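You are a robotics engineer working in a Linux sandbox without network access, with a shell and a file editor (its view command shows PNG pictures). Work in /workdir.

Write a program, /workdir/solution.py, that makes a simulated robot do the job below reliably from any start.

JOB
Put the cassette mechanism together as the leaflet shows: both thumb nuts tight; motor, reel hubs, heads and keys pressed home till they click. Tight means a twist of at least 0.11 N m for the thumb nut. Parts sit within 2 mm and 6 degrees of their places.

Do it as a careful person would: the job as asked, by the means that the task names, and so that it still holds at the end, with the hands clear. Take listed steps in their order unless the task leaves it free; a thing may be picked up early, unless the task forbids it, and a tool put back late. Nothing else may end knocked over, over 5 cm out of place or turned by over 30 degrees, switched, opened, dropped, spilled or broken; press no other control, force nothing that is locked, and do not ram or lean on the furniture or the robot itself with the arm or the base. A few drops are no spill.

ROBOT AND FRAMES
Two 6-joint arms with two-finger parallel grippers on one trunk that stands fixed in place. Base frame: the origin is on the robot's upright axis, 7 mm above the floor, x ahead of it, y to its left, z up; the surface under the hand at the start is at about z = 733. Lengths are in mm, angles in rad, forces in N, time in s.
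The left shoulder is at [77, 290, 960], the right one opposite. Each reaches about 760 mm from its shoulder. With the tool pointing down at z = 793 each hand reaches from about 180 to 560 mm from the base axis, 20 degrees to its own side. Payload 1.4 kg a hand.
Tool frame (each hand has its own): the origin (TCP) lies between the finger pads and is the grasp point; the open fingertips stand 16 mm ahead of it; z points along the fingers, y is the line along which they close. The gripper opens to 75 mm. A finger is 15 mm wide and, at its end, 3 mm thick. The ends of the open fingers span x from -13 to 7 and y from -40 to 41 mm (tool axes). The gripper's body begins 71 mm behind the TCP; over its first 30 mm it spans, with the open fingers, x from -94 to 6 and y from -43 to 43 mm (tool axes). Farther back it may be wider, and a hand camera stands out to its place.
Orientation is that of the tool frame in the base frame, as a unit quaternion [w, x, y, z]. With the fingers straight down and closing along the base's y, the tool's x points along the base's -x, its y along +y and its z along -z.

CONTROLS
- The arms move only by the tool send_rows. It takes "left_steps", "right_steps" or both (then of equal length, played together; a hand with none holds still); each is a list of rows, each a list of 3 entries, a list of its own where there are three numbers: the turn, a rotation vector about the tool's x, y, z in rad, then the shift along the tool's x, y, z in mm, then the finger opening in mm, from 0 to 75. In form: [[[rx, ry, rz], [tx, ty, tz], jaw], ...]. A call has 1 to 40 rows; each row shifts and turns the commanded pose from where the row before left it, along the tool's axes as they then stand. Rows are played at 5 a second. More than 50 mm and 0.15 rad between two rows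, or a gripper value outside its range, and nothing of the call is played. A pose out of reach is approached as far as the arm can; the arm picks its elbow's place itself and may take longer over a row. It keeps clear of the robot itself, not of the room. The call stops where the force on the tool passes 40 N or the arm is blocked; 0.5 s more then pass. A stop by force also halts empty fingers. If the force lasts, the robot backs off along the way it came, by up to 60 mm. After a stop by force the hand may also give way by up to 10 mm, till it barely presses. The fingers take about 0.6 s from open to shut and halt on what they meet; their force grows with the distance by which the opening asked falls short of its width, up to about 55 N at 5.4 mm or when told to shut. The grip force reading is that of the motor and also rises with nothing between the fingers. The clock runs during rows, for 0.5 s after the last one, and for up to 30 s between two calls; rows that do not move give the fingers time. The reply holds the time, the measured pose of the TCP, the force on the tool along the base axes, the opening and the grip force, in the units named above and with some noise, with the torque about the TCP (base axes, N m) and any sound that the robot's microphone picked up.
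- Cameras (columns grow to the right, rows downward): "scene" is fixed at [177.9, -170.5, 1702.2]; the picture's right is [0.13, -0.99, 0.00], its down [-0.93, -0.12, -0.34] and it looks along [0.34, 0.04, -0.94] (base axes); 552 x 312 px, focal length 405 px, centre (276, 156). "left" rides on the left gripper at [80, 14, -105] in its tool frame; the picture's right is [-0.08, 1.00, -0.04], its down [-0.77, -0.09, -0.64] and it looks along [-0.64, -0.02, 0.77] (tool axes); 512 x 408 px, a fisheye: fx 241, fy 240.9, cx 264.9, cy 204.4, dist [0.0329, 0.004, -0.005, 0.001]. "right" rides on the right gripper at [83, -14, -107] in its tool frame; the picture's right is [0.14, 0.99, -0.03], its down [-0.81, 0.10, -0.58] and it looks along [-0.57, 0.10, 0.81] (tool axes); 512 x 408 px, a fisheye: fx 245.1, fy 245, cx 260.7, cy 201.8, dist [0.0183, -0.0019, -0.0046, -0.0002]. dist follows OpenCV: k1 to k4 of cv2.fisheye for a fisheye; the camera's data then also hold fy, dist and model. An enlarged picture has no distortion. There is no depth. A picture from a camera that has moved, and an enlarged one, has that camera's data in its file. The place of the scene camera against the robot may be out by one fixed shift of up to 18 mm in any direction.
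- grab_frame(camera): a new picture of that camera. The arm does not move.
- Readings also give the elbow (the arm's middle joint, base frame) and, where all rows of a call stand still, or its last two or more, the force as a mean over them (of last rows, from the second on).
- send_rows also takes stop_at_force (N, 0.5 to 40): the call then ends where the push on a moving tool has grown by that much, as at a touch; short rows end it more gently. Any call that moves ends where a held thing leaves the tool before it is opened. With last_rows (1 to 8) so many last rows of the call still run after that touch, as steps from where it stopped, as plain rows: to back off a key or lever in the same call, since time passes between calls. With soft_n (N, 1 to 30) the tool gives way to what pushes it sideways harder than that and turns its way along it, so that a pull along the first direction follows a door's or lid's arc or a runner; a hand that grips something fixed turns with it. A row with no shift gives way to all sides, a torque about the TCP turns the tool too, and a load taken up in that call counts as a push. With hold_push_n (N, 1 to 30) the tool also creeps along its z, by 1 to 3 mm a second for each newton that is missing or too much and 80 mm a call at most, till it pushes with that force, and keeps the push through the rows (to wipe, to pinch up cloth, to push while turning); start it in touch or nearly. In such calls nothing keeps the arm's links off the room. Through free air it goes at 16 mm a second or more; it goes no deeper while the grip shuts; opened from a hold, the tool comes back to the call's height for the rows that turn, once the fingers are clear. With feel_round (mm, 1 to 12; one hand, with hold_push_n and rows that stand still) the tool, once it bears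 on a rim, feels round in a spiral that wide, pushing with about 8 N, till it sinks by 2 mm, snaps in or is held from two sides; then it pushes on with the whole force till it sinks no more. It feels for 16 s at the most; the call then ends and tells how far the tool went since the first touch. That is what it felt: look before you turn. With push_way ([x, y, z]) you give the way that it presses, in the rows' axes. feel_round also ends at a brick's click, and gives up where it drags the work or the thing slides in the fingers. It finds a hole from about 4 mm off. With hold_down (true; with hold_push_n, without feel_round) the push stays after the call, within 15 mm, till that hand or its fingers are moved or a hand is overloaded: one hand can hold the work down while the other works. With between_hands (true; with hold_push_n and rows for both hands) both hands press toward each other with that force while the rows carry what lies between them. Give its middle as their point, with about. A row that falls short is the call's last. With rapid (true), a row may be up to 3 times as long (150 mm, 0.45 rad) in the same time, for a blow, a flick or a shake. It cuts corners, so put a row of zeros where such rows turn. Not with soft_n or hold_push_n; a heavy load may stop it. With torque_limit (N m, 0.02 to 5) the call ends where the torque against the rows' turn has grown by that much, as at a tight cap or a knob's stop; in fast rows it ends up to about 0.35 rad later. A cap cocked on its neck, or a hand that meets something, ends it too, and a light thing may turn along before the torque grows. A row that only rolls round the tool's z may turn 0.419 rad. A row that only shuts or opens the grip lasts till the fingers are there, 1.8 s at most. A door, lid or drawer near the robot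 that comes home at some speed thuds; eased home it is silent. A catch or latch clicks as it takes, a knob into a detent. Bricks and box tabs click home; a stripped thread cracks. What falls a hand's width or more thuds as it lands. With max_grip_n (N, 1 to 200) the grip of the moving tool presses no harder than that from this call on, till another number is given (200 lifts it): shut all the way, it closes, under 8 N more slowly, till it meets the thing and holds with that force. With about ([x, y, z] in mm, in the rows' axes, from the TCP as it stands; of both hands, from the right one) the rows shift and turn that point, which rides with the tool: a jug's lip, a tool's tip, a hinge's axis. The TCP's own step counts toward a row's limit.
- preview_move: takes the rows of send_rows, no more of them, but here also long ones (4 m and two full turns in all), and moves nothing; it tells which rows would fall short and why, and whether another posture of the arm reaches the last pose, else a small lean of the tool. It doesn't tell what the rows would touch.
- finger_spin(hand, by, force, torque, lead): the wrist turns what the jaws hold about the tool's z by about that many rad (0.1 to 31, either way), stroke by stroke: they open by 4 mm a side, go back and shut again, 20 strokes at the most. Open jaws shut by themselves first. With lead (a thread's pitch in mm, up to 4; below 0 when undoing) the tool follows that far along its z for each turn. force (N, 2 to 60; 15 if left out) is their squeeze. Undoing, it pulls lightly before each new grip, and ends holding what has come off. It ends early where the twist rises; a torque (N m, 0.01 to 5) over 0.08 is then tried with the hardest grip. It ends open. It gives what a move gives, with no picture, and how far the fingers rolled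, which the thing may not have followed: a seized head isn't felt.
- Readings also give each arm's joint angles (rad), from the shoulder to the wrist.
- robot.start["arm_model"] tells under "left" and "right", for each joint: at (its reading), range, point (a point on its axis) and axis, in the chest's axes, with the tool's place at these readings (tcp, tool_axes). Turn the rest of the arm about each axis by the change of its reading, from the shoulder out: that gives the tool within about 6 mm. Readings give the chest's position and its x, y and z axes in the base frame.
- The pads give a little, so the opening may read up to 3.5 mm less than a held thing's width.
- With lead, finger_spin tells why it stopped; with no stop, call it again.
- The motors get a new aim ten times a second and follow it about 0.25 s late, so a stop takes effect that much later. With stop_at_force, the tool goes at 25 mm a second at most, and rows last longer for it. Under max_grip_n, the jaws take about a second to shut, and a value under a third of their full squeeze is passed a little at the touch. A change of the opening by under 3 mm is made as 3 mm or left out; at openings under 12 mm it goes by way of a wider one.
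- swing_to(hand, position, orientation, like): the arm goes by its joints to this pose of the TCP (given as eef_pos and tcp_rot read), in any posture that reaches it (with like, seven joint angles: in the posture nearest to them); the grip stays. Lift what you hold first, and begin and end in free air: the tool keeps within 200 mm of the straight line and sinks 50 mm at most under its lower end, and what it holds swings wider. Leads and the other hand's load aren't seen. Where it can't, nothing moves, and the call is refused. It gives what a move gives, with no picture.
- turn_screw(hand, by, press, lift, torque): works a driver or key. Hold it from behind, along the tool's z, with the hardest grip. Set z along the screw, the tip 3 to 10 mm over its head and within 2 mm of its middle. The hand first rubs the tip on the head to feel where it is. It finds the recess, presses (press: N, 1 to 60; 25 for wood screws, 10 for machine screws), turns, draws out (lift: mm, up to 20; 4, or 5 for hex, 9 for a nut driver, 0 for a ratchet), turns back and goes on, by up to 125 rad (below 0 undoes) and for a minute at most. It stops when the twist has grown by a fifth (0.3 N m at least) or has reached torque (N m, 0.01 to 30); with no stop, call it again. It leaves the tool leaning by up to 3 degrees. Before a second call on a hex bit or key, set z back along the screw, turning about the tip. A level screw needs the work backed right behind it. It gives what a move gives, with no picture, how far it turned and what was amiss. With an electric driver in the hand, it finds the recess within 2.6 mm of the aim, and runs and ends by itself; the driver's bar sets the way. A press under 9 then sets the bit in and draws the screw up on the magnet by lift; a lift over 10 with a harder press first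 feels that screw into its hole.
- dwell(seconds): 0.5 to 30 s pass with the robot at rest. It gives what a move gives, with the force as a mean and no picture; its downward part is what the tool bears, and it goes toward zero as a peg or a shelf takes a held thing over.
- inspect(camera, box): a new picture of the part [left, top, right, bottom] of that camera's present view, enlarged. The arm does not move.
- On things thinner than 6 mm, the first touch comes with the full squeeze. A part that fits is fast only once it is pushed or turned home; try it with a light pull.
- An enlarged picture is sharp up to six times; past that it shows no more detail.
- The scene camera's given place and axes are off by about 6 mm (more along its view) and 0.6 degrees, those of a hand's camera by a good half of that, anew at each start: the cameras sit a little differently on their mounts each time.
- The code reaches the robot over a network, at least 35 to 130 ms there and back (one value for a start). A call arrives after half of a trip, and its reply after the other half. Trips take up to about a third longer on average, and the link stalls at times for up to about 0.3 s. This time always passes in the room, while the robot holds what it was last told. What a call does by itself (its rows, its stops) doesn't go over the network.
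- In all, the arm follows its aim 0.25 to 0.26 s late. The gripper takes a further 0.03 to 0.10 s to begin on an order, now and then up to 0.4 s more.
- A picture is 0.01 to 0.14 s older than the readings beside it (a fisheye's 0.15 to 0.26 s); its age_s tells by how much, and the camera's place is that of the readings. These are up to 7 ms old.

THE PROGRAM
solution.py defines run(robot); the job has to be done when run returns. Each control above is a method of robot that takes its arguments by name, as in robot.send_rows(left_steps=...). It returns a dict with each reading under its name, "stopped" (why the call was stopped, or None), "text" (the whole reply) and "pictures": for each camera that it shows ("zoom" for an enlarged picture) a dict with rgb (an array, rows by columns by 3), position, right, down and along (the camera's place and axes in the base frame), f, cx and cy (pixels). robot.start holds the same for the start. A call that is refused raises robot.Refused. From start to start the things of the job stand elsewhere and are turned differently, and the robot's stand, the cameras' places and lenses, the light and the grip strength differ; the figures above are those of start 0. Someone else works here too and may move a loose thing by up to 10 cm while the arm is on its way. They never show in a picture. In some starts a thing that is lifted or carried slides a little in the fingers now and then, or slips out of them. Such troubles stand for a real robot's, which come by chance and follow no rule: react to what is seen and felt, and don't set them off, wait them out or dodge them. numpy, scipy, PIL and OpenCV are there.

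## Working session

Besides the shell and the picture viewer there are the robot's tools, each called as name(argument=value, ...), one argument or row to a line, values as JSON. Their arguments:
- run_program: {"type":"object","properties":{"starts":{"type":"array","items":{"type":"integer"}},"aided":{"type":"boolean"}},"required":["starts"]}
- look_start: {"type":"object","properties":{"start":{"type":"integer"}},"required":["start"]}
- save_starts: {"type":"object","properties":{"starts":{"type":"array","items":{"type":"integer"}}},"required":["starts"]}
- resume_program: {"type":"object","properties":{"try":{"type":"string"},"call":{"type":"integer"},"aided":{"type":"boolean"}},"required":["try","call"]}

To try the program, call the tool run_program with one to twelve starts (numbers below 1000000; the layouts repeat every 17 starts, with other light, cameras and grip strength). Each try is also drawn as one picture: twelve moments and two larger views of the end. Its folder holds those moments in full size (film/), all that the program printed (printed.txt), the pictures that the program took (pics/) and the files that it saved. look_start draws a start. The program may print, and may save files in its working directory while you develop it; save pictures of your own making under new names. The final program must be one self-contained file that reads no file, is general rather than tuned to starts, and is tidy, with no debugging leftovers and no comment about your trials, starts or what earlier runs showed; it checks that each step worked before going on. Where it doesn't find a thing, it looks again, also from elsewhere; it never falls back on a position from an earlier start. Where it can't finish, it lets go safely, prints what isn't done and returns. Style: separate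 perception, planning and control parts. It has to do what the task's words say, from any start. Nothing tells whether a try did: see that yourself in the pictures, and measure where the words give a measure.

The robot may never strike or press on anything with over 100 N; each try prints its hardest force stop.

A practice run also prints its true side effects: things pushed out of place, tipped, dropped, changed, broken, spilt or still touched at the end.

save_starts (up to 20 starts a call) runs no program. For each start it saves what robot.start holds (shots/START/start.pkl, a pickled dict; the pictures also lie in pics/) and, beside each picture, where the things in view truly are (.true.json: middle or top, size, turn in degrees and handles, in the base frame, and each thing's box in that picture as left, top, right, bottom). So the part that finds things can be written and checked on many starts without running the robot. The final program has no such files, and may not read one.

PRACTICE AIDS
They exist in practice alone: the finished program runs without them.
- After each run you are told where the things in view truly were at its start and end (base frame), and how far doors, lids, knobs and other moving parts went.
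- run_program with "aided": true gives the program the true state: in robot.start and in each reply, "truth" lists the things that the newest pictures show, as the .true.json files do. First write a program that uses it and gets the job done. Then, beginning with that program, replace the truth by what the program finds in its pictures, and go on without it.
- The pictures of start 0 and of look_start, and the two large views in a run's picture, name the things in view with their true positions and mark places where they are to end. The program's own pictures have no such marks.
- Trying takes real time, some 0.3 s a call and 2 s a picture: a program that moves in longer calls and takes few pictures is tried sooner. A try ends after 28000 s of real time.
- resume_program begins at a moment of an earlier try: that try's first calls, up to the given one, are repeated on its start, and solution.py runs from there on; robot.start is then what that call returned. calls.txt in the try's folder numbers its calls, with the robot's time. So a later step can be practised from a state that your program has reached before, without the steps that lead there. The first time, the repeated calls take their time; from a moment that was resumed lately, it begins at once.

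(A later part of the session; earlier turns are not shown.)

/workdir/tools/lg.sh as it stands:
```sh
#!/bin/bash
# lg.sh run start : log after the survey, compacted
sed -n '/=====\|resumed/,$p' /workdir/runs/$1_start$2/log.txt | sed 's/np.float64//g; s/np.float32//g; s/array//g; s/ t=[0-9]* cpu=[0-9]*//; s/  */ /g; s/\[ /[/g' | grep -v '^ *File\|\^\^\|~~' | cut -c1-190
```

```bash
cd /workdir && tools/lg.sh 030 42 | sed -n '/===== 4/,/===== 5/p' | head -40 | cut -c1-130; tools/lg.sh 029 39 | sed -n '/#284 PLAN/,/===== 5/p' | cut -c1-130; tools/lg.sh 033 60 | sed -n '/===== 16/,/===== 17/p' | cut -c1-130;  grep -B3 -A3 thud runs/0*/log.txt | cut -c1-200
```

```text
#205 ===== 4 motor
#205 PLAN motor [364.73 188.86 745.02] ('right', (29.8), (39.8), 'cost', (1.5), 'tilt', 17, None)
#209 lying 0.82 [-1.2 0.6 -0.8] [0. 0. -0.]
#210 desc [1.5 -0.8 0.8] Fz -0.2
#211 desc [1.2 2. 3.2] Fz -0.1
#212 desc [1.1 0. 0.6] Fz 0.7
#213 lying 0.77 [-0.7 -0.8 1. ] [0. 0. -0.]
#214 desc [-0.2 0. -0.7] Fz 0.8
#215 lying 0.79 [0.1 -0. -0.2] [0. 0. -0.]
#216 fingers 0 -> 28.3 [0.5 0.4 -0.5]
#216 nearness 0 grip 57.5
#218 held 0.83 [-0.4 -0.1 0.7] [0. -0. -0.]
#221 held 0.79 [0.4 -0.1 -0.4] [0. 0. -0.]
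#222 seat 0.64 ch [-1.3 0.5 0.7] OFF [1.58 1.65 13.8 ] [-0.2 -0.4 0.2]
#223 desc [0.6 -0.6 -0.2] Fz -0.4
#224 desc [-0.2 -0.7 0.1] Fz -0.2
#225 desc [-0.7 0.4 -0.2] Fz 1.3
#226 desc [0.9 -0.4 -0.8] Fz 0.0
#227 desc [0.3 0.3 -0.1] Fz 0.2
#229 seat 0.66 ch [0. -0.2 0. ] OFF [-0.92 -0.15 7.86] [0.1 0.2 0. ]
#230 desc [-0.4 -0.6 -0.5] Fz -0.5
#231 held 0.85 [0.4 -0. -0.5] [0. 0. -0.]
#232 seat 0.67 ch [0.5 0.5 0.2] OFF [1.39 -0.29 7.69] [-0.5 -0.1 0. ]
#233 desc [-0.2 0.7 1. ] Fz 1.1
#235 seat 0.66 ch [-0. -0.2 -0.3] OFF [-0.59 -0.59 9.17] [0.1 0. 0.1]
#236 sink [0.6 -0.3 -3.1] F [-1.4 -0.1 2.7]
#237 wiggle 5 [-1.2 -2.2 -5.3] F [-4.1 -0.4 0.8]
#238 held 0.94 [0.4 0. -0.5] [-0. 0. 0.]
#239 seat 0.64 ch [1.5 -0.2 -1.2] OFF [0.6 0.33 2.15] [-0.4 -0.1 -0.2]
#241 push 14.0 tool [519.78 -195.59 780.25] F [0.7 0.7 9.5]
#242 push 18.0 tool [518.32 -195.54 778.98] F [-3.2 -1. 16.2]
#243 push 22.0 tool [517.38 -195.69 777.63] F [-4.1 -0.3 17.9]
#244 push 26.0 tool [515.04 -195.82 775.45] F [3.1 1. 20. ]
#248 fingers 34.8 -> 34.3 [0.1 -0.4 -0. ]
#250 lying 0.93 [0.5 -0.7 -0.6] [0. 0. -0.]
#251 seat 0.67 ch [0.2 -0.3 0.1] OFF [0.31 0.61 2.22] [0.1 0.1 -0. ]
#251 CHECK proud 2.1 fast False truth [[523.0, -195.0, 772.0]]
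#251 PLAN motor [522.83 -194.17 756.53] ('right', (29.8), (39.8), 'cost', (1.2), 'tilt', 8, None)
#254 lying 0.92 [-0.3 0.2 -1.7] [0. 0. -0.]
#255 desc [1.4 0.3 0.8] Fz 0.8
#284 PLAN motor [457.07 -31.95 753.19] ('right', (29.5), (39.5), 'cost', (1.3), 'tilt', 15, None)
#287 lying 0.94 [-2. -0.1 0.1] [0. 0. -0.]
#288 desc [0.3 -0.1 -0.3] Fz 0.8
#289 lying 0.93 [-0.1 0.7 -0.3] [0. -0. -0.]
#290 fingers 0 -> 28.2 [0.5 0.5 1.8]
#291 wiggle 6 [0.7 -2.3 -0.7] F [0.8 1.1 3.5]
#292 push 10.0 tool [454.31 -37.17 778.41] F [2.7 2.4 8.4]
#293 push 14.0 tool [453.6 -37.2 777.94] F [0.1 0.6 11.6]
#294 push 18.0 tool [453.08 -37.9 777.37] F [-4.8 -3.2 14.9]
#295 push 22.0 tool [452.56 -37.77 776.8 ] F [2.2 1.4 19.5]
#296 push 26.0 tool [451.59 -38.68 776.07] F [-3. -2. 23.3]
#297 push 30.0 tool [450.14 -40.02 772.98] F [2.2 2.1 29.4]
#298 push 34.0 tool [447.57 -40.71 769.6 ] F [0.6 0.6 30.5]
#302 fingers 34.7 -> 35.2 [0.4 -0.2 -0.1]
#304 lying 0.93 [-2.4 -0.6 1.3] [0. 0. -0.]
#305 seat 0.61 ch [1.7 0.9 -0.4] OFF [-0.66 0.59 0.94] [0.2 0.1 -0.2]
#305 CHECK proud 2.26 fast False truth [[457.0, -32.0, 769.0]]
#305 PLAN motor [457.56 -31.67 753.19] ('right', (29.5), (39.5), 'cost', (1.3), 'tilt', 15, None)
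#308 lying 0.94 [-2.2 -0.1 0. ] [0. 0. -0.]
#309 desc [-0. 0.4 0.2] Fz 0.7
#310 lying 0.93 [-0.4 0.5 0.2] [0. 0. -0.]
#311 fingers 0 -> 28.2 [-0.6 0. 1.8]
#312 wiggle 6 [1.1 -2.7 -1.5] F [-1.9 -0.6 2.8]
#313 push 10.0 tool [453.44 -36.69 778.01] F [-1.8 -1.3 6.7]
#314 push 14.0 tool [453.12 -37.21 777.42] F [-7.3 -2.7 11.3]
#315 push 18.0 tool [453.09 -37.91 777.1 ] F [-3.2 -3.5 16.1]
#316 push 22.0 tool [451.87 -37.36 776.67] F [-1.5 -2.2 19.9]
#317 push 26.0 tool [451. -38.09 776.1 ] F [-3.2 0. 23.8]
#318 push 30.0 tool [447.86 -39.8 771.33] F [-0.6 0.3 26.8]
#319 push 34.0 tool [447.18 -39.82 769.28] F [3.3 1.1 30.9]
#323 fingers 34.7 -> 35.0 [-0.6 -0.6 -0.8]
#325 lying 0.94 [-1.5 -0.6 1. ] [0. 0. -0.]
#326 seat 0.58 ch [0.9 0.5 -0.6] OFF [-0.55 0.64 0.72] [0.1 0.2 -0.2]
#326 CHECK proud 1.63 fast False truth [[457.0, -32.0, 769.0]]
#326 PLAN motor [457.83 -31.51 753.19] ('right', (29.5), (39.5), 'cost', (1.3), 'tilt', 15, None)
#329 lying 0.93 [-1.6 0.9 -0. ] [0. 0. -0.]
#330 desc [0.3 0.3 0.8] Fz 1.1
#331 lying 0.92 [-0.3 -0.5 -0.2] [-0. -0. 0.]
#332 fingers 0 -> 28.2 [0.4 0.4 0.5]
#333 wiggle 6 [0.5 -2. -0.5] F [5. 3.3 5. ]
#334 push 10.0 tool [453.53 -35.42 778.54] F [1.6 1.3 8.5]
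#335 push 14.0 tool [453.24 -36.46 777.87] F [-4.6 -1.8 11.8]
#336 push 18.0 tool [452.02 -35.42 777.13] F [-6.2 -3.3 16.8]
#337 push 22.0 tool [451.96 -35.87 776.89] F [1. 0.6 20.1]
#338 push 26.0 tool [450.28 -37.25 774.7 ] F [1.9 0.7 24.1]
#339 push 30.0 tool [449.22 -37.98 773.2 ] F [3. 2. 27.8]
#340 push 34.0 tool [447.36 -39.3 769.64] F [4.6 2.7 31.2]
#344 fingers 34.7 -> 35.0 [-0.5 -0.4 -0.5]
#346 lying 0.93 [-1.8 0.6 1.3] [0. 0. -0.]
#347 seat 0.6 ch [0.4 1.5 -0.6] OFF [-0.93 0.62 1.07] [0.2 0.2 -0.3]
#347 CHECK proud 2.42 fast False truth [[458.0, -31.0, 769.0]]
#347 PLAN motor [457.94 -31.05 753.19] ('right', (29.5), (39.5), 'cost', (1.3), 'tilt', 15, None)
#350 lying 0.94 [-2. 0.1 -0.2] [0. 0. -0.]
#351 desc [0.2 0.9 0.1] Fz 1.4
#352 lying 0.94 [-0.5 -0. 0.1] [-0. 0. 0.]
#353 fingers 0 -> 28.2 [-0.2 -0.5 1.3]
#354 wiggle 6 [0.8 -2.4 -0.9] F [1.2 0.8 4.6]
#355 push 10.0 tool [453.9 -36.01 778.08] F [2.6 1.4 9.6]
#356 push 14.0 tool [454.06 -37.11 777.79] F [-4.3 -3.1 11.8]
#357 push 18.0 tool [453.43 -36.74 777.35] F [1.4 0.8 15.2]
#358 push 22.0 tool [452.59 -37.82 776.59] F [-3.6 -1.9 20.1]
#359 push 26.0 tool [450.37 -38.03 774.68] F [0.1 -0.5 23.7]
#360 push 30.0 tool [447.46 -39. 770.2 ] F [-1.8 -0.4 27.5]
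#361 push 34.0 tool [446.97 -38.9 769.78] F [4.1 2.1 30. ]
 #364 REPLY None ['heard: snap']
#365 fingers 34.7 -> 35.0 [-0.3 -0.1 0.1]
#367 lying 0.93 [-1.3 -0.6 1.2] [0. 0. -0.]
#368 seat 0.57 ch [0.5 0.3 -0.6] OFF [-0.81 0.73 -0.21] [0. 0.2 -0.1]
#368 CHECK proud 0.82 fast False truth [[457.0, -32.0, 768.0]]
motor: fitted
#368 ===== 5 flywheel
#832 ===== 16 play key
#832 PLAN play key [275.52 171.63 742.04] ('left', (18.9), (28.9), 'cost', (1.4), 'tilt', -8, None)
#835 lying 0.83 [-0.4 -1.2 -0.4] [1. -0. 0.]
#836 desc [0.7 -1.2 0. ] Fz 2.5
#837 lying 0.84 [0.1 0.3 0.4] [-0. -0. -0.]
#838 desc [0.2 -0.1 -1.2] Fz 1.3
#839 lying 0.84 [-0.6 -0.6 -0.3] [-0. 0. -0.]
#840 desc [0.1 -0.3 -0.3] Fz 1.0
#841 lying 0.84 [0.8 0.4 0.2] [0. 0. 0.]
#842 fingers 0 -> 18.0 [-0.5 0.3 -0.5]
#842 nearness 0 grip 60.0
#848 seat 0.69 ch [0.5 -0.2 -0.6] OFF [0.97 1.09 14.92] [-0.6 0.5 0.1]
#849 desc [-0.2 0.3 -0.8] Fz 0.2
#850 sink [0.3 -0.3 -0.6] F [-0.7 0.4 2.4]
#851 wiggle 5 [-1.7 -0.8 -5.5] F [0.9 -1.2 -0.5]
#853 seat 0.67 ch [1.3 -1.3 -0.8] OFF [0.81 0.45 2.48] [-0.1 0.7 -0.4]
#855 push 14.0 tool [336.02 115.12 770.28] F [-0.3 1.5 9.9]
#856 push 18.0 tool [335.76 114.93 770.08] F [2.6 -0.8 13. ]
#857 push 22.0 tool [335.71 114.84 769.29] F [-0.5 1.2 19.4]
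#858 push 26.0 tool [335.46 114.46 768.79] F [-0.2 0.7 23.6]
#862 fingers 24.5 -> 23.9 [-0.9 0.5 0.5]
#864 lying 0.81 [1. -1.2 -0.2] [0. 1. 0.]
#865 seat 0.68 ch [-0.2 -0.8 -0.4] OFF [0.78 0.41 2.45] [-0.5 0.5 0. ]
#865 CHECK proud 1.41 fast False truth [[336.0, 120.0, 760.0]]
#865 PLAN play key [336.66 119.36 753.05] ('left', (18.9), (28.9), 'cost', (0.9), 'tilt', 0, None)
#868 lying 0.83 [0.6 0.6 -1.3] [-0. 0. -0.]
#869 desc [0.8 -0.8 0.1] Fz 0.3
#870 lying 0.9 [-0. 0.1 -0.2] [-0. -0. 0.]
#871 fingers 0 -> 18.0 [-0.2 0.1 -0.5]
#872 wiggle 6 [-1.7 -1.7 -0.7] F [0.1 -0.8 3.3]
 #874 REPLY None ['heard: snap']
#877 fingers 24.5 -> 25.0 [-0.6 -0.4 -0.1]
#879 lying 0.76 [-0.2 -0.3 0.1] [-0. 0. 0.]
#880 seat 0.67 ch [0.5 -0.2 0.2] OFF [0.36 0.07 -0.16] [-0. 0.1 -0.3]
#880 CHECK proud -0.43 fast True truth [[337.0, 120.0, 759.0]]
play key: fitted
#880 ===== 17 record key
runs/029_start35/log.txt-#940 t=1699 cpu=130    desc [-0.4  1.1  1.4] Fz -1.9
runs/029_start35/log.txt-#941 t=1699 cpu=130    held 0.74 [ 0. -0. -0.] [0. 0. 0.]
runs/029_start35/log.txt-erase head: the chassis can't be made out; trying again
runs/029_start35/log.txt:   #945 REPLY stopped in row 8 (right hand): the held thing left the tool; the commanded pose is now the measured one ['heard: thud', 'stopped in row 8 (right hand): the held 
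runs/029_start35/log.txt-#947 t=1707 cpu=130    fingers 15.8 -> 15.9 [ 0.1 -0.1 -0. ]
runs/029_start35/log.txt-#950 t=1712 cpu=132   spot [ 399. -157.  771.] flywheel 0.6 up [-0.    0.03  1.  ] (array([-0.64,  0.74, -1.97]), 2)
runs/029_start35/log.txt-#952 t=1717 cpu=135   spot [ 399. -157.  771.] flywheel 0.67 up [0.   0.03 1.  ] (array([ 2.07, -1.01, -1.99]), 2)
```

```bash
cd /workdir && wc -l src/*.py
```

```text
    90 src/s10_geometry.py
    67 src/s15_kinematics.py
   136 src/s20_shapes.py
   324 src/s30_things.py
   239 src/s40_fitting.py
   104 src/s45_calibration.py
   145 src/s50_looking.py
   195 src/s55_parts.py
   435 src/s60_planning.py
   134 src/s70_arm.py
   244 src/s80_station.py
   307 src/s85_handling.py
   128 src/s90_job.py
  2548 total
```

```bash
cd /workdir && cat src/s70*.py
```

```text
# =====================================================================================
# CONTROL: one arm
# =====================================================================================


class Setback(Exception):
    """A step didn't go as planned; it may be tried again."""


class Halted(Setback):
    """The robot ended a move early."""


class Unseen(Setback):
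    """Something couldn't be made out in a picture."""


def read_tool(reply, hand):
    w, x, y, z = reply[f"{hand}_tcp_rot"]
    return pose(Rotation.from_quat([x, y, z, w]).as_matrix(), reply[f"{hand}_eef_pos"])


class Arm:
    """Drives an arm by its joints. They stick, slip and give, so moves are trimmed by how the last ones
    ended, and pushes go through their springs."""

    LAG = DEG * np.array([0.13, 0.42, 0.25, 0.15, 0.27, 0.23])  # how far friction keeps a joint behind
    TRAIL = 3.5  # and the tool, as it goes up or down
    STIFFNESS = np.array([80, 80, 80, 10, 10, 10.0])  # N m a radian

    def __init__(self, robot, hand, calibration):
        self.robot, self.hand, self.calibration = robot, hand, calibration
        self.opening, self.play, self.clicked = 75.0, np.zeros(6), False
        self._read(robot.start)
        self.command = self.joints

    def _read(self, reply):
        self.read_tool = read_tool(reply, self.hand)
        self.joints = backward(self.hand, self.read_tool)
        self.width = reply[f"{self.hand}_gripper_width"]
        self.force = np.array(reply[f"{self.hand}_contact_force"])
        self.clicked |= any(sound in reply["text"] for sound in ("snap", "click"))

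    @property
    def posture(self):
        return Posture(self.joints, self.play)

    @property
    def tool(self):
        return self.calibration.tool(self.hand, self.posture)

    @property
    def aim(self):
        """Where the command would have the tool."""
        return self.calibration.tool(self.hand, Posture(self.command, 0.0))

    def joints_for(self, tool):
        return self.calibration.motor_joints(self.hand, tool)

    def _rows(self, target):
        """Rows that take the command to these joints."""
        for count in itertools.count(1):
            frames = forward(self.hand, np.linspace(self.command, target, count + 1))
            steps = np.array([step_between(a, b) for a, b in zip(frames, frames[1:])])
            if np.linalg.norm(steps[:, :3], axis=1).max() < 0.145 and np.linalg.norm(steps[:, 3:], axis=1).max() < 45:
                self.play = np.clip(self.play + (target - self.command) / (self.LAG + 0.1 * DEG), -1, 1)
                self.command = target
                return [[step[:3].tolist(), step[3:].tolist(), float(self.opening)] for step in steps]

    def follow(self, postures, **options):
        """Command these joints one after the other."""
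        rows = [row for posture in postures for row in self._rows(posture)]
        for k in range(0, len(rows), 40):
            reply = self.robot.send_rows(**{f"{self.hand}_steps": rows[k:k + 40]}, **options)
            self._read(reply)
            if reply["stopped"] or "out of reach" in reply["text"]:
                self.command = self.joints
                raise Halted(f"the {self.hand} arm was stopped: {reply['stopped'] or 'out of reach'}")

    def go(self, postures):
        """Follow the postures and come to rest."""
        self.follow([*postures, postures[-1]])

    def turn_against(self, postures, torque):
        """Follow the postures till the twist on the tool has grown by that much (N m); tell whether it has."""
        try:
            self.follow([*postures, postures[-1]], torque_limit=torque)
        except Halted as stop:
            if "torque grew" not in str(stop):
                raise
            return True
        return False

    def line(self, start, end, pace=3.0):
        """Commands that lead straight from one tool frame to another."""
        step = step_between(start, end)
        shares = np.linspace(0, 1, 2 + int(np.linalg.norm(step[3:]) / pace))[1:]
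        return self.joints_for(np.array([nudge(start, share * step) for share in shares]))

    def descend(self, tool, height):
        """Go up to a height over a frame and come straight down to it.
        On the way the first joint comes from one side, which takes up its play."""
        top = shift(0, 0, height + self.TRAIL) @ tool
        down = self.line(top, shift(0, 0, -self.TRAIL) @ tool)
        down[:3, 0] += DEG * np.array([0.55, 0.35, 0.15])
        self.go([*self.line(self.aim, top, 20), self.joints_for(top), *down])

    def trim(self, tool, share):
        """Take a share of how far the tool is off a frame to be an error of all commands."""
        off = self.joints_for(self.tool) - self.joints_for(tool)
        self.command = self.command + share * off

    def sink(self, depth):
        self.go(self.line(self.aim, shift(0, 0, -depth) @ self.aim))

    def rise(self, height):
        self.go(self.line(self.aim, shift(0, 0, height + self.TRAIL) @ self.tool, 6))

    def relax(self):
        """Stop pressing on whatever the tool touches."""
        self.go([(self.command + self.joints) / 2, self.joints])

    def pushing(self, point, force):
        """The change of command that presses on a point with a force (N)."""
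        to_read = self.read_tool @ inv(self.tool)
        torques = to_read[:3, :3] @ force / 1000 @ jacobian(self.hand, self.joints, apply(to_read, point))[3:]
        return torques * (1 / self.STIFFNESS + self.calibration.errors[self.hand][1]) + self.LAG * np.tanh(
            torques / (self.STIFFNESS * self.LAG))

    def set_fingers(self, opening):
        self.opening = min(opening, 75.0)
        self.follow([self.command] * 2)
```

```bash
cd /workdir && cat src/s85*.py
```

```text
# =====================================================================================
# CONTROL: handling a part
# =====================================================================================


class Handling:
    """One hand's work on one part: taking it, and setting it down, putting it in its seat or making it fast."""

    # Where to aim after taps that missed a seat: toward the camera and across, in parts of the seat's slack.
    AIMS = 0.8 * np.array([(0, 0), (0, 0), (-1, 0), (1, 0), (-2, 0), (2, 0), (0, 1), (0, -1), (0, 0)])
    NUT_TORQUE = 0.19  # N m; well over the twist that is asked for, as the reading is coarse

    def __init__(self, station, part, carry):
        self.station, self.bench, self.part, self.carry = station, station.bench, part, carry
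        self.arm, self.camera = station.arms[carry.hand], station.cameras[carry.hand]
        self.grasp, self.taken_at, self.goal = carry.grasp, None, None
        self.chassis = self.bench.frame  # as this hand's camera last saw it

    # ---- looking

    def _close_view(self):
        part, radius = self.part, self.part.kind.model.radius + 9
        things = [(model, shift(0, 0, -2.5 * (model.radius > 24)) @ frame)  # what it may lie on mustn't hide it
                  for model, frame in self.bench.things(part, sure=True)]
        return self.camera.view(part.middle, radius).among(things, part.middle, radius)

    def _see_lying(self):
        view = self._close_view()
        seen = refind_lying(view, self.part.kind, self.part.frame)
        if seen.support < 0.5:
            raise Unseen(f"the {self.part.kind.name} isn't where it was")
        self.part.frame = seen.frame
        return view

    def _see_held(self):
        part, tool = self.part, self.arm.tool
        if not -4 < self.arm.width - self.carry.width < 2.5:
            raise Setback(f"the {part.kind.name} isn't in the fingers as it should be")
        part.frame = tool @ inv(self.grasp)
        view = self._close_view()
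        seen = refind_held(view, part.kind, part.frame, tool)
        if seen.support < 0.45:
            raise Unseen(f"the {part.kind.name} can't be made out in the fingers")
        part.frame, self.grasp = seen.frame, inv(seen.frame) @ tool
        return view

    def _see_seat(self, close, place):
        """Where the part of a close view is, in the frame of its place on the chassis."""
        part = self.part
        views = [close, self.camera.view(apply(self.camera.frame, 100 * Lookouts.BEST_SIGHT) + 0.4 * (part.middle - close.eye), 100)]
        fitted = [(other.kind.plain, self.chassis @ inv(self.bench.frame) @ other.frame, 1.0)
                  for other in self.bench.parts if other.seat and other is not part]
        for view in views:
            view.screens = view.screens[:2] + fitted + [(part.kind.plain, part.frame, 1.0)]
        seen = refind_chassis(*views, self.bench.chassis, self.chassis)
        if seen.support < 0.45:
            raise Unseen("the chassis can't be made out")
        self.chassis = seen.frame
        return inv(self.chassis @ place) @ part.frame

    def _see_in_touch(self, place):
        """Where the held part is, in the frame of its place, while a load bends the arm off its readings."""
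        off, unloaded = shift(EZ) @ self._reckon(place), self.chassis
        with contextlib.suppress(Unseen):
            off = self._see_seat(self._see_held(), place)
        self.chassis = unloaded
        return off

    def _reckon(self, place):
        """Where the held part is, in the frame of its place, going by the arm's readings."""
        return inv(self.chassis @ place) @ self.arm.tool @ inv(self.grasp)

    # ---- taking and letting go

    def _come_down(self, tool, held=None):
        arm, self.goal = self.arm, tool
        self.station.travel(arm.hand, arm.joints_for(shift(0, 0, 18) @ tool), held)
        arm.descend(tool, 15)
        arm.trim(tool, 0.8)

    def _headroom(self):
        """How far over the grasp the fingers are clear of the part."""
        part = self.part
        return apply(part.frame, part.kind.plain.corners)[:, 2].max() + 10 - fingertip_height(part.frame @ self.grasp, self.carry.opening)

    def _miss(self):
        """How far the tool is off the grasp, along its axes."""
        return step_between(self.part.frame @ self.grasp, self.arm.tool)[3:]

    def hover(self):
        """Go over the part and look at it; tell whether it lies as the plan has it."""
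        self.arm.opening, planned = self.carry.opening, self.part.frame
        self._come_down(shift(0, 0, self._headroom()) @ planned @ self.grasp)
        self._see_lying()
        x, y, z = ((self.part.frame - planned) @ self.grasp)[:3, 3]
        if np.hypot(x, y) > 5 and not self.part.seat:
            self.part.frame = shift(0, 0, -z) @ self.part.frame
            return False
        return True

    def straddle(self):
        """Bring the open fingers down round the part."""
        arm, part = self.arm, self.part
        for attempt in range(8):
            leeway = np.array([1, 1.8, 1]) * (1 + 0.15 * attempt)
            arm.descend(part.frame @ self.grasp, self._headroom())
            arm.trim(part.frame @ self.grasp, 0.5)
            if np.linalg.norm(self._miss() / leeway) < 1.5:
                self._see_lying()
                if np.linalg.norm(self._miss() / leeway) < 1:
                    return
        raise Setback(f"the fingers didn't get round the {part.kind.name}")

    def grip(self):
        arm = self.arm
        self.taken_at, arm.clicked = arm.tool, False
        arm.set_fingers(0)
        self.grasp = inv(self.part.frame) @ arm.tool @ shift(-self._miss() * EY)

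    def lift(self):
        self.arm.rise(self._headroom())
        self._see_held()

    def set_down(self, tool):
        """Lower the part to the surface under a frame of the tool, and let it go there."""
        arm, part = self.arm, self.part
        floor = self.station.room(part).under(part.kind, tool @ inv(self.grasp))

        def height(tool):
            return min(part.kind.foot(tool @ inv(self.grasp)), fingertip_height(tool, arm.width)) - floor

        self._come_down(shift(0, 0, 6 - height(tool)) @ tool, part)
        arm.sink(height(arm.tool) + 4)
        self.let_go()

    def set_aside(self):
        """Set the part down on the bare board, the same way up as it lay; if there is no room, where it lay."""
        part = self.part
        part.frame = self.arm.tool @ inv(self.grasp)
        tool = plan_setting_aside(self.station.room(part), self.arm.hand, part.kind, self.taken_at @ inv(self.grasp),
                                  self.grasp, self.carry.width)
        self.set_down(self.taken_at if tool is None else tool)

    def let_go(self):
        """Open the fingers and rise; a part that isn't in its seat is taken to come to rest on what lies below."""
        arm, part = self.arm, self.part
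        arm.relax()
        part.frame = arm.tool @ inv(self.grasp)
        if part.seat:
            place = self._nearest_place()
            part.frame = self.chassis @ shift(0, 0, max(self._reckon(place)[2, 3], 0)) @ place
        else:
            down = max(part.kind.rests, key=lambda down: -part.frame[2, :3] @ down)
            frame = turn(swing(part.frame[:3, :3] @ down, -EZ), part.middle) @ part.frame
            part.frame = shift(0, 0, self.station.room(part).under(part.kind, frame) - part.kind.foot(frame)) @ frame
            part.doubt()
        opening = max(self.carry.width, arm.width + 2) + TIGHT_GAP
        rims = [2 * grip.flange for grip in part.kind.grips if 0 < 2 * grip.flange < opening + 6]  # a fingertip may catch on these
        arm.set_fingers(max([opening] + [rim + TIGHT_GAP for rim in rims]))
        try:
            arm.rise(30)
        except Halted:  # the call ends early if a finger has brushed the part
            arm.rise(20)

    def break_off(self, on_the_spot):
        """Get the hand free after a setback; a loose part that it holds is set aside, or down on the spot."""
        arm = self.arm
        if arm.opening:
            arm.rise(30)
        elif self.part.seat or arm.width < 1.5:
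            self.let_go()
        elif on_the_spot:
            self.set_down(arm.tool)
        else:
            arm.relax()
            arm.rise(30)
            self.set_aside()

    # ---- seating

    def _best_place(self, seat):
        """The part's frame on the chassis, turned the way that suits the hand."""
        places = shift(seat.place) @ self.part.kind.twins
        room = self.station.room(self.part)
        costs = np.min([room.pose_costs(self.arm.hand, shift(0, 0, proud) @ self.bench.frame @ places @ self.grasp,
                                        self.carry.width) + 2 * proud for proud in range(5)], 0)
        if not np.isfinite(costs.min()):
            raise Setback(f"the {self.part.kind.name} can't be fitted as it is held")
        return places[costs.argmin()]

    def _nearest_place(self):
        """The part's frame on the chassis, turned most nearly as the part is."""
        part = self.part
        return min(shift(part.seat.place) @ part.kind.twins, key=lambda twin: np.abs(self.chassis @ twin - part.frame)[:3, :3].max())

    def insert(self, seat):
        """Put the held part in its seat, press it home if it clicks, and let it go."""
        height = self._enter(seat, self._best_place(seat))
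        self.part.seat = seat
        if seat.hold == "click":
            self.press(26)
        else:
            self.arm.rise(-2 * self.arm.TRAIL - height - 2 * (seat.hold == "loose"))
        self.let_go()

    def _enter(self, seat, place):
        """Tap the part on its seat till it slips in; tell how far it then has to go."""
        arm, taps = self.arm, 0
        self._come_down(self.chassis @ shift(0, 0, seat.depth + 7) @ place @ self.grasp, self.part)
        self._see_seat(self._see_held(), place)
        sight = rot(heading(apply(inv(self.chassis), self.camera.frame[:3, 3]) - seat.place) * EZ)
        for attempt in range(36):
            aimed = shift(sight[:, :2] @ self.AIMS[taps] * seat.slack) @ place
            tool = self.chassis @ shift(0, 0, seat.depth + 1.2) @ aimed @ self.grasp
            arm.descend(tool, 10)
            arm.trim(tool, 0.5)
            leeway = seat.slack * (0.55 + 0.02 * attempt)
            if aside(self.part.kind, self._reckon(aimed)) > leeway:
                continue
            if (taps or seat.slack < 1.3) and aside(self.part.kind, self._see_seat(self._see_held(), aimed)) > 1.2 * leeway:
                continue
            height = self._tap(seat, place)
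            if height is not None:
                return height
            taps += 1
            if taps == len(self.AIMS):
                break
        raise Setback(f"the {self.part.kind.name} didn't find its seat")

    def _tap(self, seat, place):
        """Bear down on the seat; tell how far the part has yet to go, or None if it didn't slip in.
        A leaning tool is lowered only just to the touch, or it would skid."""
        arm, kind, clicks = self.arm, self.part.kind, seat.hold == "click"
        beyond = np.interp(angle_between(arm.tool[:3, 2], -EZ) / DEG, (20, 45), (5.8, 1.2))
        arm.sink(max(self._reckon(place)[2, 3] - seat.depth, 0) + beyond)
        if self._reckon(place)[2, 3] > seat.depth - 4:
            self.wiggle(2 if kind.large else 5, 0.2)
        for may_press in (clicks, False):
            if arm.clicked:
                return 0.0
            off = self._see_in_touch(place)
            if aside(kind, off) < 4.5 and off[2, 3] < seat.depth - (1.5 if clicks else 3.5):
                return off[2, 3]
            if not may_press or aside(kind, off) > 2.8:
                return None
            self.wiggle(10, 0.3)
            self.press(18)

    def wiggle(self, force, slant):
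        """Press down and a little to all sides in turn, so that the part slides down its lead-in."""
        arm = self.arm
        point, rest = (arm.tool @ inv(self.grasp))[:3, 3], arm.joints
        round_about = [(slant * np.cos(angle), slant * np.sin(angle), -1) for angle in np.arange(6) * np.pi / 3]
        arm.go([rest + arm.pushing(point, force * np.array(way)) for way in [-0.7 * EZ, -EZ, *round_about, -EZ, -0.4 * EZ]])

    def press(self, most):
        """Press the held part down, harder and harder, till it clicks or the most force (N) is reached."""
        arm, force = self.arm, 2
        point, rest = (arm.tool @ inv(self.grasp))[:3, 3], arm.joints
        while not arm.clicked and force < most and np.linalg.norm(arm.force) < 33:
            force += 4
            arm.follow([rest + arm.pushing(point, share * force * -EZ) for share in (0.9, 1)])
        self.part.fast |= arm.clicked
        arm.follow([rest + arm.pushing(point, force / 2 * -EZ), arm.joints])

    def tighten(self, stroke):
        """Turn the straddled nut stroke by stroke, till it has stood against the torque twice running."""
        arm, part = self.arm, self.part
        axis, start, stands = part.frame[:3, 3], part.frame @ self.grasp, 0
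        lowest = start[2, 3] - np.clip((apply(inv(self.chassis), axis) - part.seat.place)[2] - 1, 0, 4)

        def arc(first, last, pace, push=0.0):
            angles = np.linspace(first, last, 2 + int(abs(last - first) / pace))[1:]
            return arm.joints_for(np.array([shift(0, 0, -push) @ turn(-angle * EZ, axis) @ start for angle in angles]))

        for count in range(int(10 * 2 * np.pi / stroke)):
            arm.set_fingers(0)
            postures = arc(0, min(stroke, 1), 0.07) if stands else arc(0, stroke, 0.14, arm.TRAIL + 2 if count < 3 else 1.5)
            stands = stands + 1 if arm.turn_against(postures, self.NUT_TORQUE) else 0
            turned = -rotvec(arm.tool @ inv(start))[2]
            arm.relax()
            arm.set_fingers(self.carry.opening)
            part.fast = stands == 2
            if part.fast:
                break
            start[2, 3] = max(start[2, 3] - NUT_PITCH * turned / (2 * np.pi), lowest)
            arm.go(arc(turned, 0, 0.14))
            arm.trim(start, 0.3)
            for _ in range(4):
                if np.linalg.norm(step_between(start, arm.tool)[3:] / (2, 3, 2)) < 1:
                    break
                arm.descend(start, 5)
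                arm.trim(start, 0.5)
        arm.rise(30)

    def check(self):
        """Look how far the part, now let go, stands proud of its place; None if it isn't seen in its seat."""
        part, place, proud = self.part, self._nearest_place(), None
        with contextlib.suppress(Setback):
            view = self._see_lying()
            self._see_seat(view, place)
            self.bench.slide(self.chassis, 0.3)
            proud = standing(view, part.kind, part.frame, self.chassis @ place, 3)
        part.frame = self.bench.frame @ place
        return proud
```

```bash
cd /workdir && cat src/s90*.py
```

```text
# =====================================================================================
# THE JOB
# =====================================================================================


class Step:
    """The work of getting a part into one seat and making it fast there."""

    def __init__(self, station, seat):
        self.station, self.bench, self.seat = station, station.bench, seat
        self.handling, self.fetched = None, False
        self.searches = self.fastenings = self.mishaps = 0

    @property
    def seated(self):
        return next((part for part in self.bench.parts if part.seat is self.seat), None)

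    def complete(self):
        """Work on till the part is seen to be home, trying again after setbacks."""
        for _ in range(24):
            try:
                if not self.seated:
                    self._carry(self._locate())
                elif self._is_home(self.seated):
                    return
                else:
                    self._fasten(self.seated)
            except Setback as setback:
                print(f"{self.seat.kind}: {setback}; trying again")
                self._recover(setback)
        raise Setback(f"the {self.seat.kind} couldn't be fitted")

    def _locate(self):
        """A loose part for the seat that is known for sure."""
        station, name, near = self.station, self.seat.kind, None
        for _ in range(8):
            known = [part for part in self.bench.parts if part.kind.name == name]
            part = max((part for part in known if not part.seat), key=lambda part: part.likeness, default=None)
            if part is None:
                self.searches += 1
                station.search([name] * (len(known) + 1), 20 * (self.searches < 6), near)
            elif part.likeness > 0.7:
                return part
            else:
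                near, part = part.middle, station.look_again(part)
                if part and part.kind.name == name and part.sure:
                    return part
        raise Setback(f"no {name} was found")

    def _plan(self, part):
        carry = plan_carry(self.station.room(part), part, self.seat, may_fetch=not self.fetched)
        if carry is None:
            part.doubt()
            raise Setback(f"the {part.kind.name} can't be reached")
        return carry

    def _carry(self, part):
        """Take a loose part to its seat, or to a stop on its way."""
        carry = self._plan(part)
        handling = self.handling = Handling(self.station, part, carry)
        if handling.hover():
            handling.straddle()
            handling.grip()
            handling.lift()
            if carry.release is None:
                return handling.insert(self.seat)
            handling.set_down(carry.release)
            self.fetched = True
        self.handling = None

    def _fasten(self, part):
        """Take hold of the part in its seat, and turn it tight or press it home."""
        hold = self.seat.hold
        carry, stroke = plan_turning(self.station.room(part), part.kind, part.frame) if hold == "thread" else (self._plan(part), 0)
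        if carry is None:
            raise Setback(f"the {part.kind.name} can't be turned")
        handling = self.handling = Handling(self.station, part, carry)
        handling.hover()
        handling.straddle()
        if hold == "thread":
            handling.tighten(stroke)
        else:
            handling.grip()
            handling.wiggle(6, 0.2)
            if hold == "click":
                handling.press(34)
            handling.let_go()
        self.fastenings += 1

    def _is_home(self, part):
        """Whether the part is seen to be all the way down, and has clicked or is tight where it should."""
        proud, self.handling = self.handling and self.handling.check(), None
        if proud is None:
            proud = self.station.check(part)
        if part.fast:
            return proud < 2.5 + self.fastenings
        if self.seat.hold == "loose":
            return proud < 1.6 + 0.3 * self.fastenings
        return self.seat.hold == "click" and self.fastenings > 1 and proud < 1.2

    def _recover(self, setback):
        """Get the hand free after a setback; after a few, look whether the board has slid."""
        handling, self.handling = self.handling, None
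        if handling:
            self.mishaps += 1
            self.bench.mishaps.append((handling.arm.hand, handling.goal, 8 if isinstance(setback, Halted) else 2))
            for attempt in range(5):
                with contextlib.suppress(Setback):
                    handling.break_off(on_the_spot=attempt > 2)
                    if self.mishaps % 3 == 0:
                        self.station.refind_chassis()
                    break
            if not handling.part.seat:
                handling.part.doubt()


def run(robot):
    station, left = Station(robot), None
    try:
        station.get_bearings()
        left = seats(station.read_leaflet(), station.bench.scale)
        station.search([seat.kind for seat in left], 16)
        while left:
            Step(station, left[0]).complete()
            print(f"{left.pop(0).kind}: fitted")
    except (Setback, robot.Refused) as trouble:
        print(f"Stopped: {trouble}. Not done: {', '.join(seat.kind for seat in left) if left else 'all parts'}.")
    station.withdraw()
```

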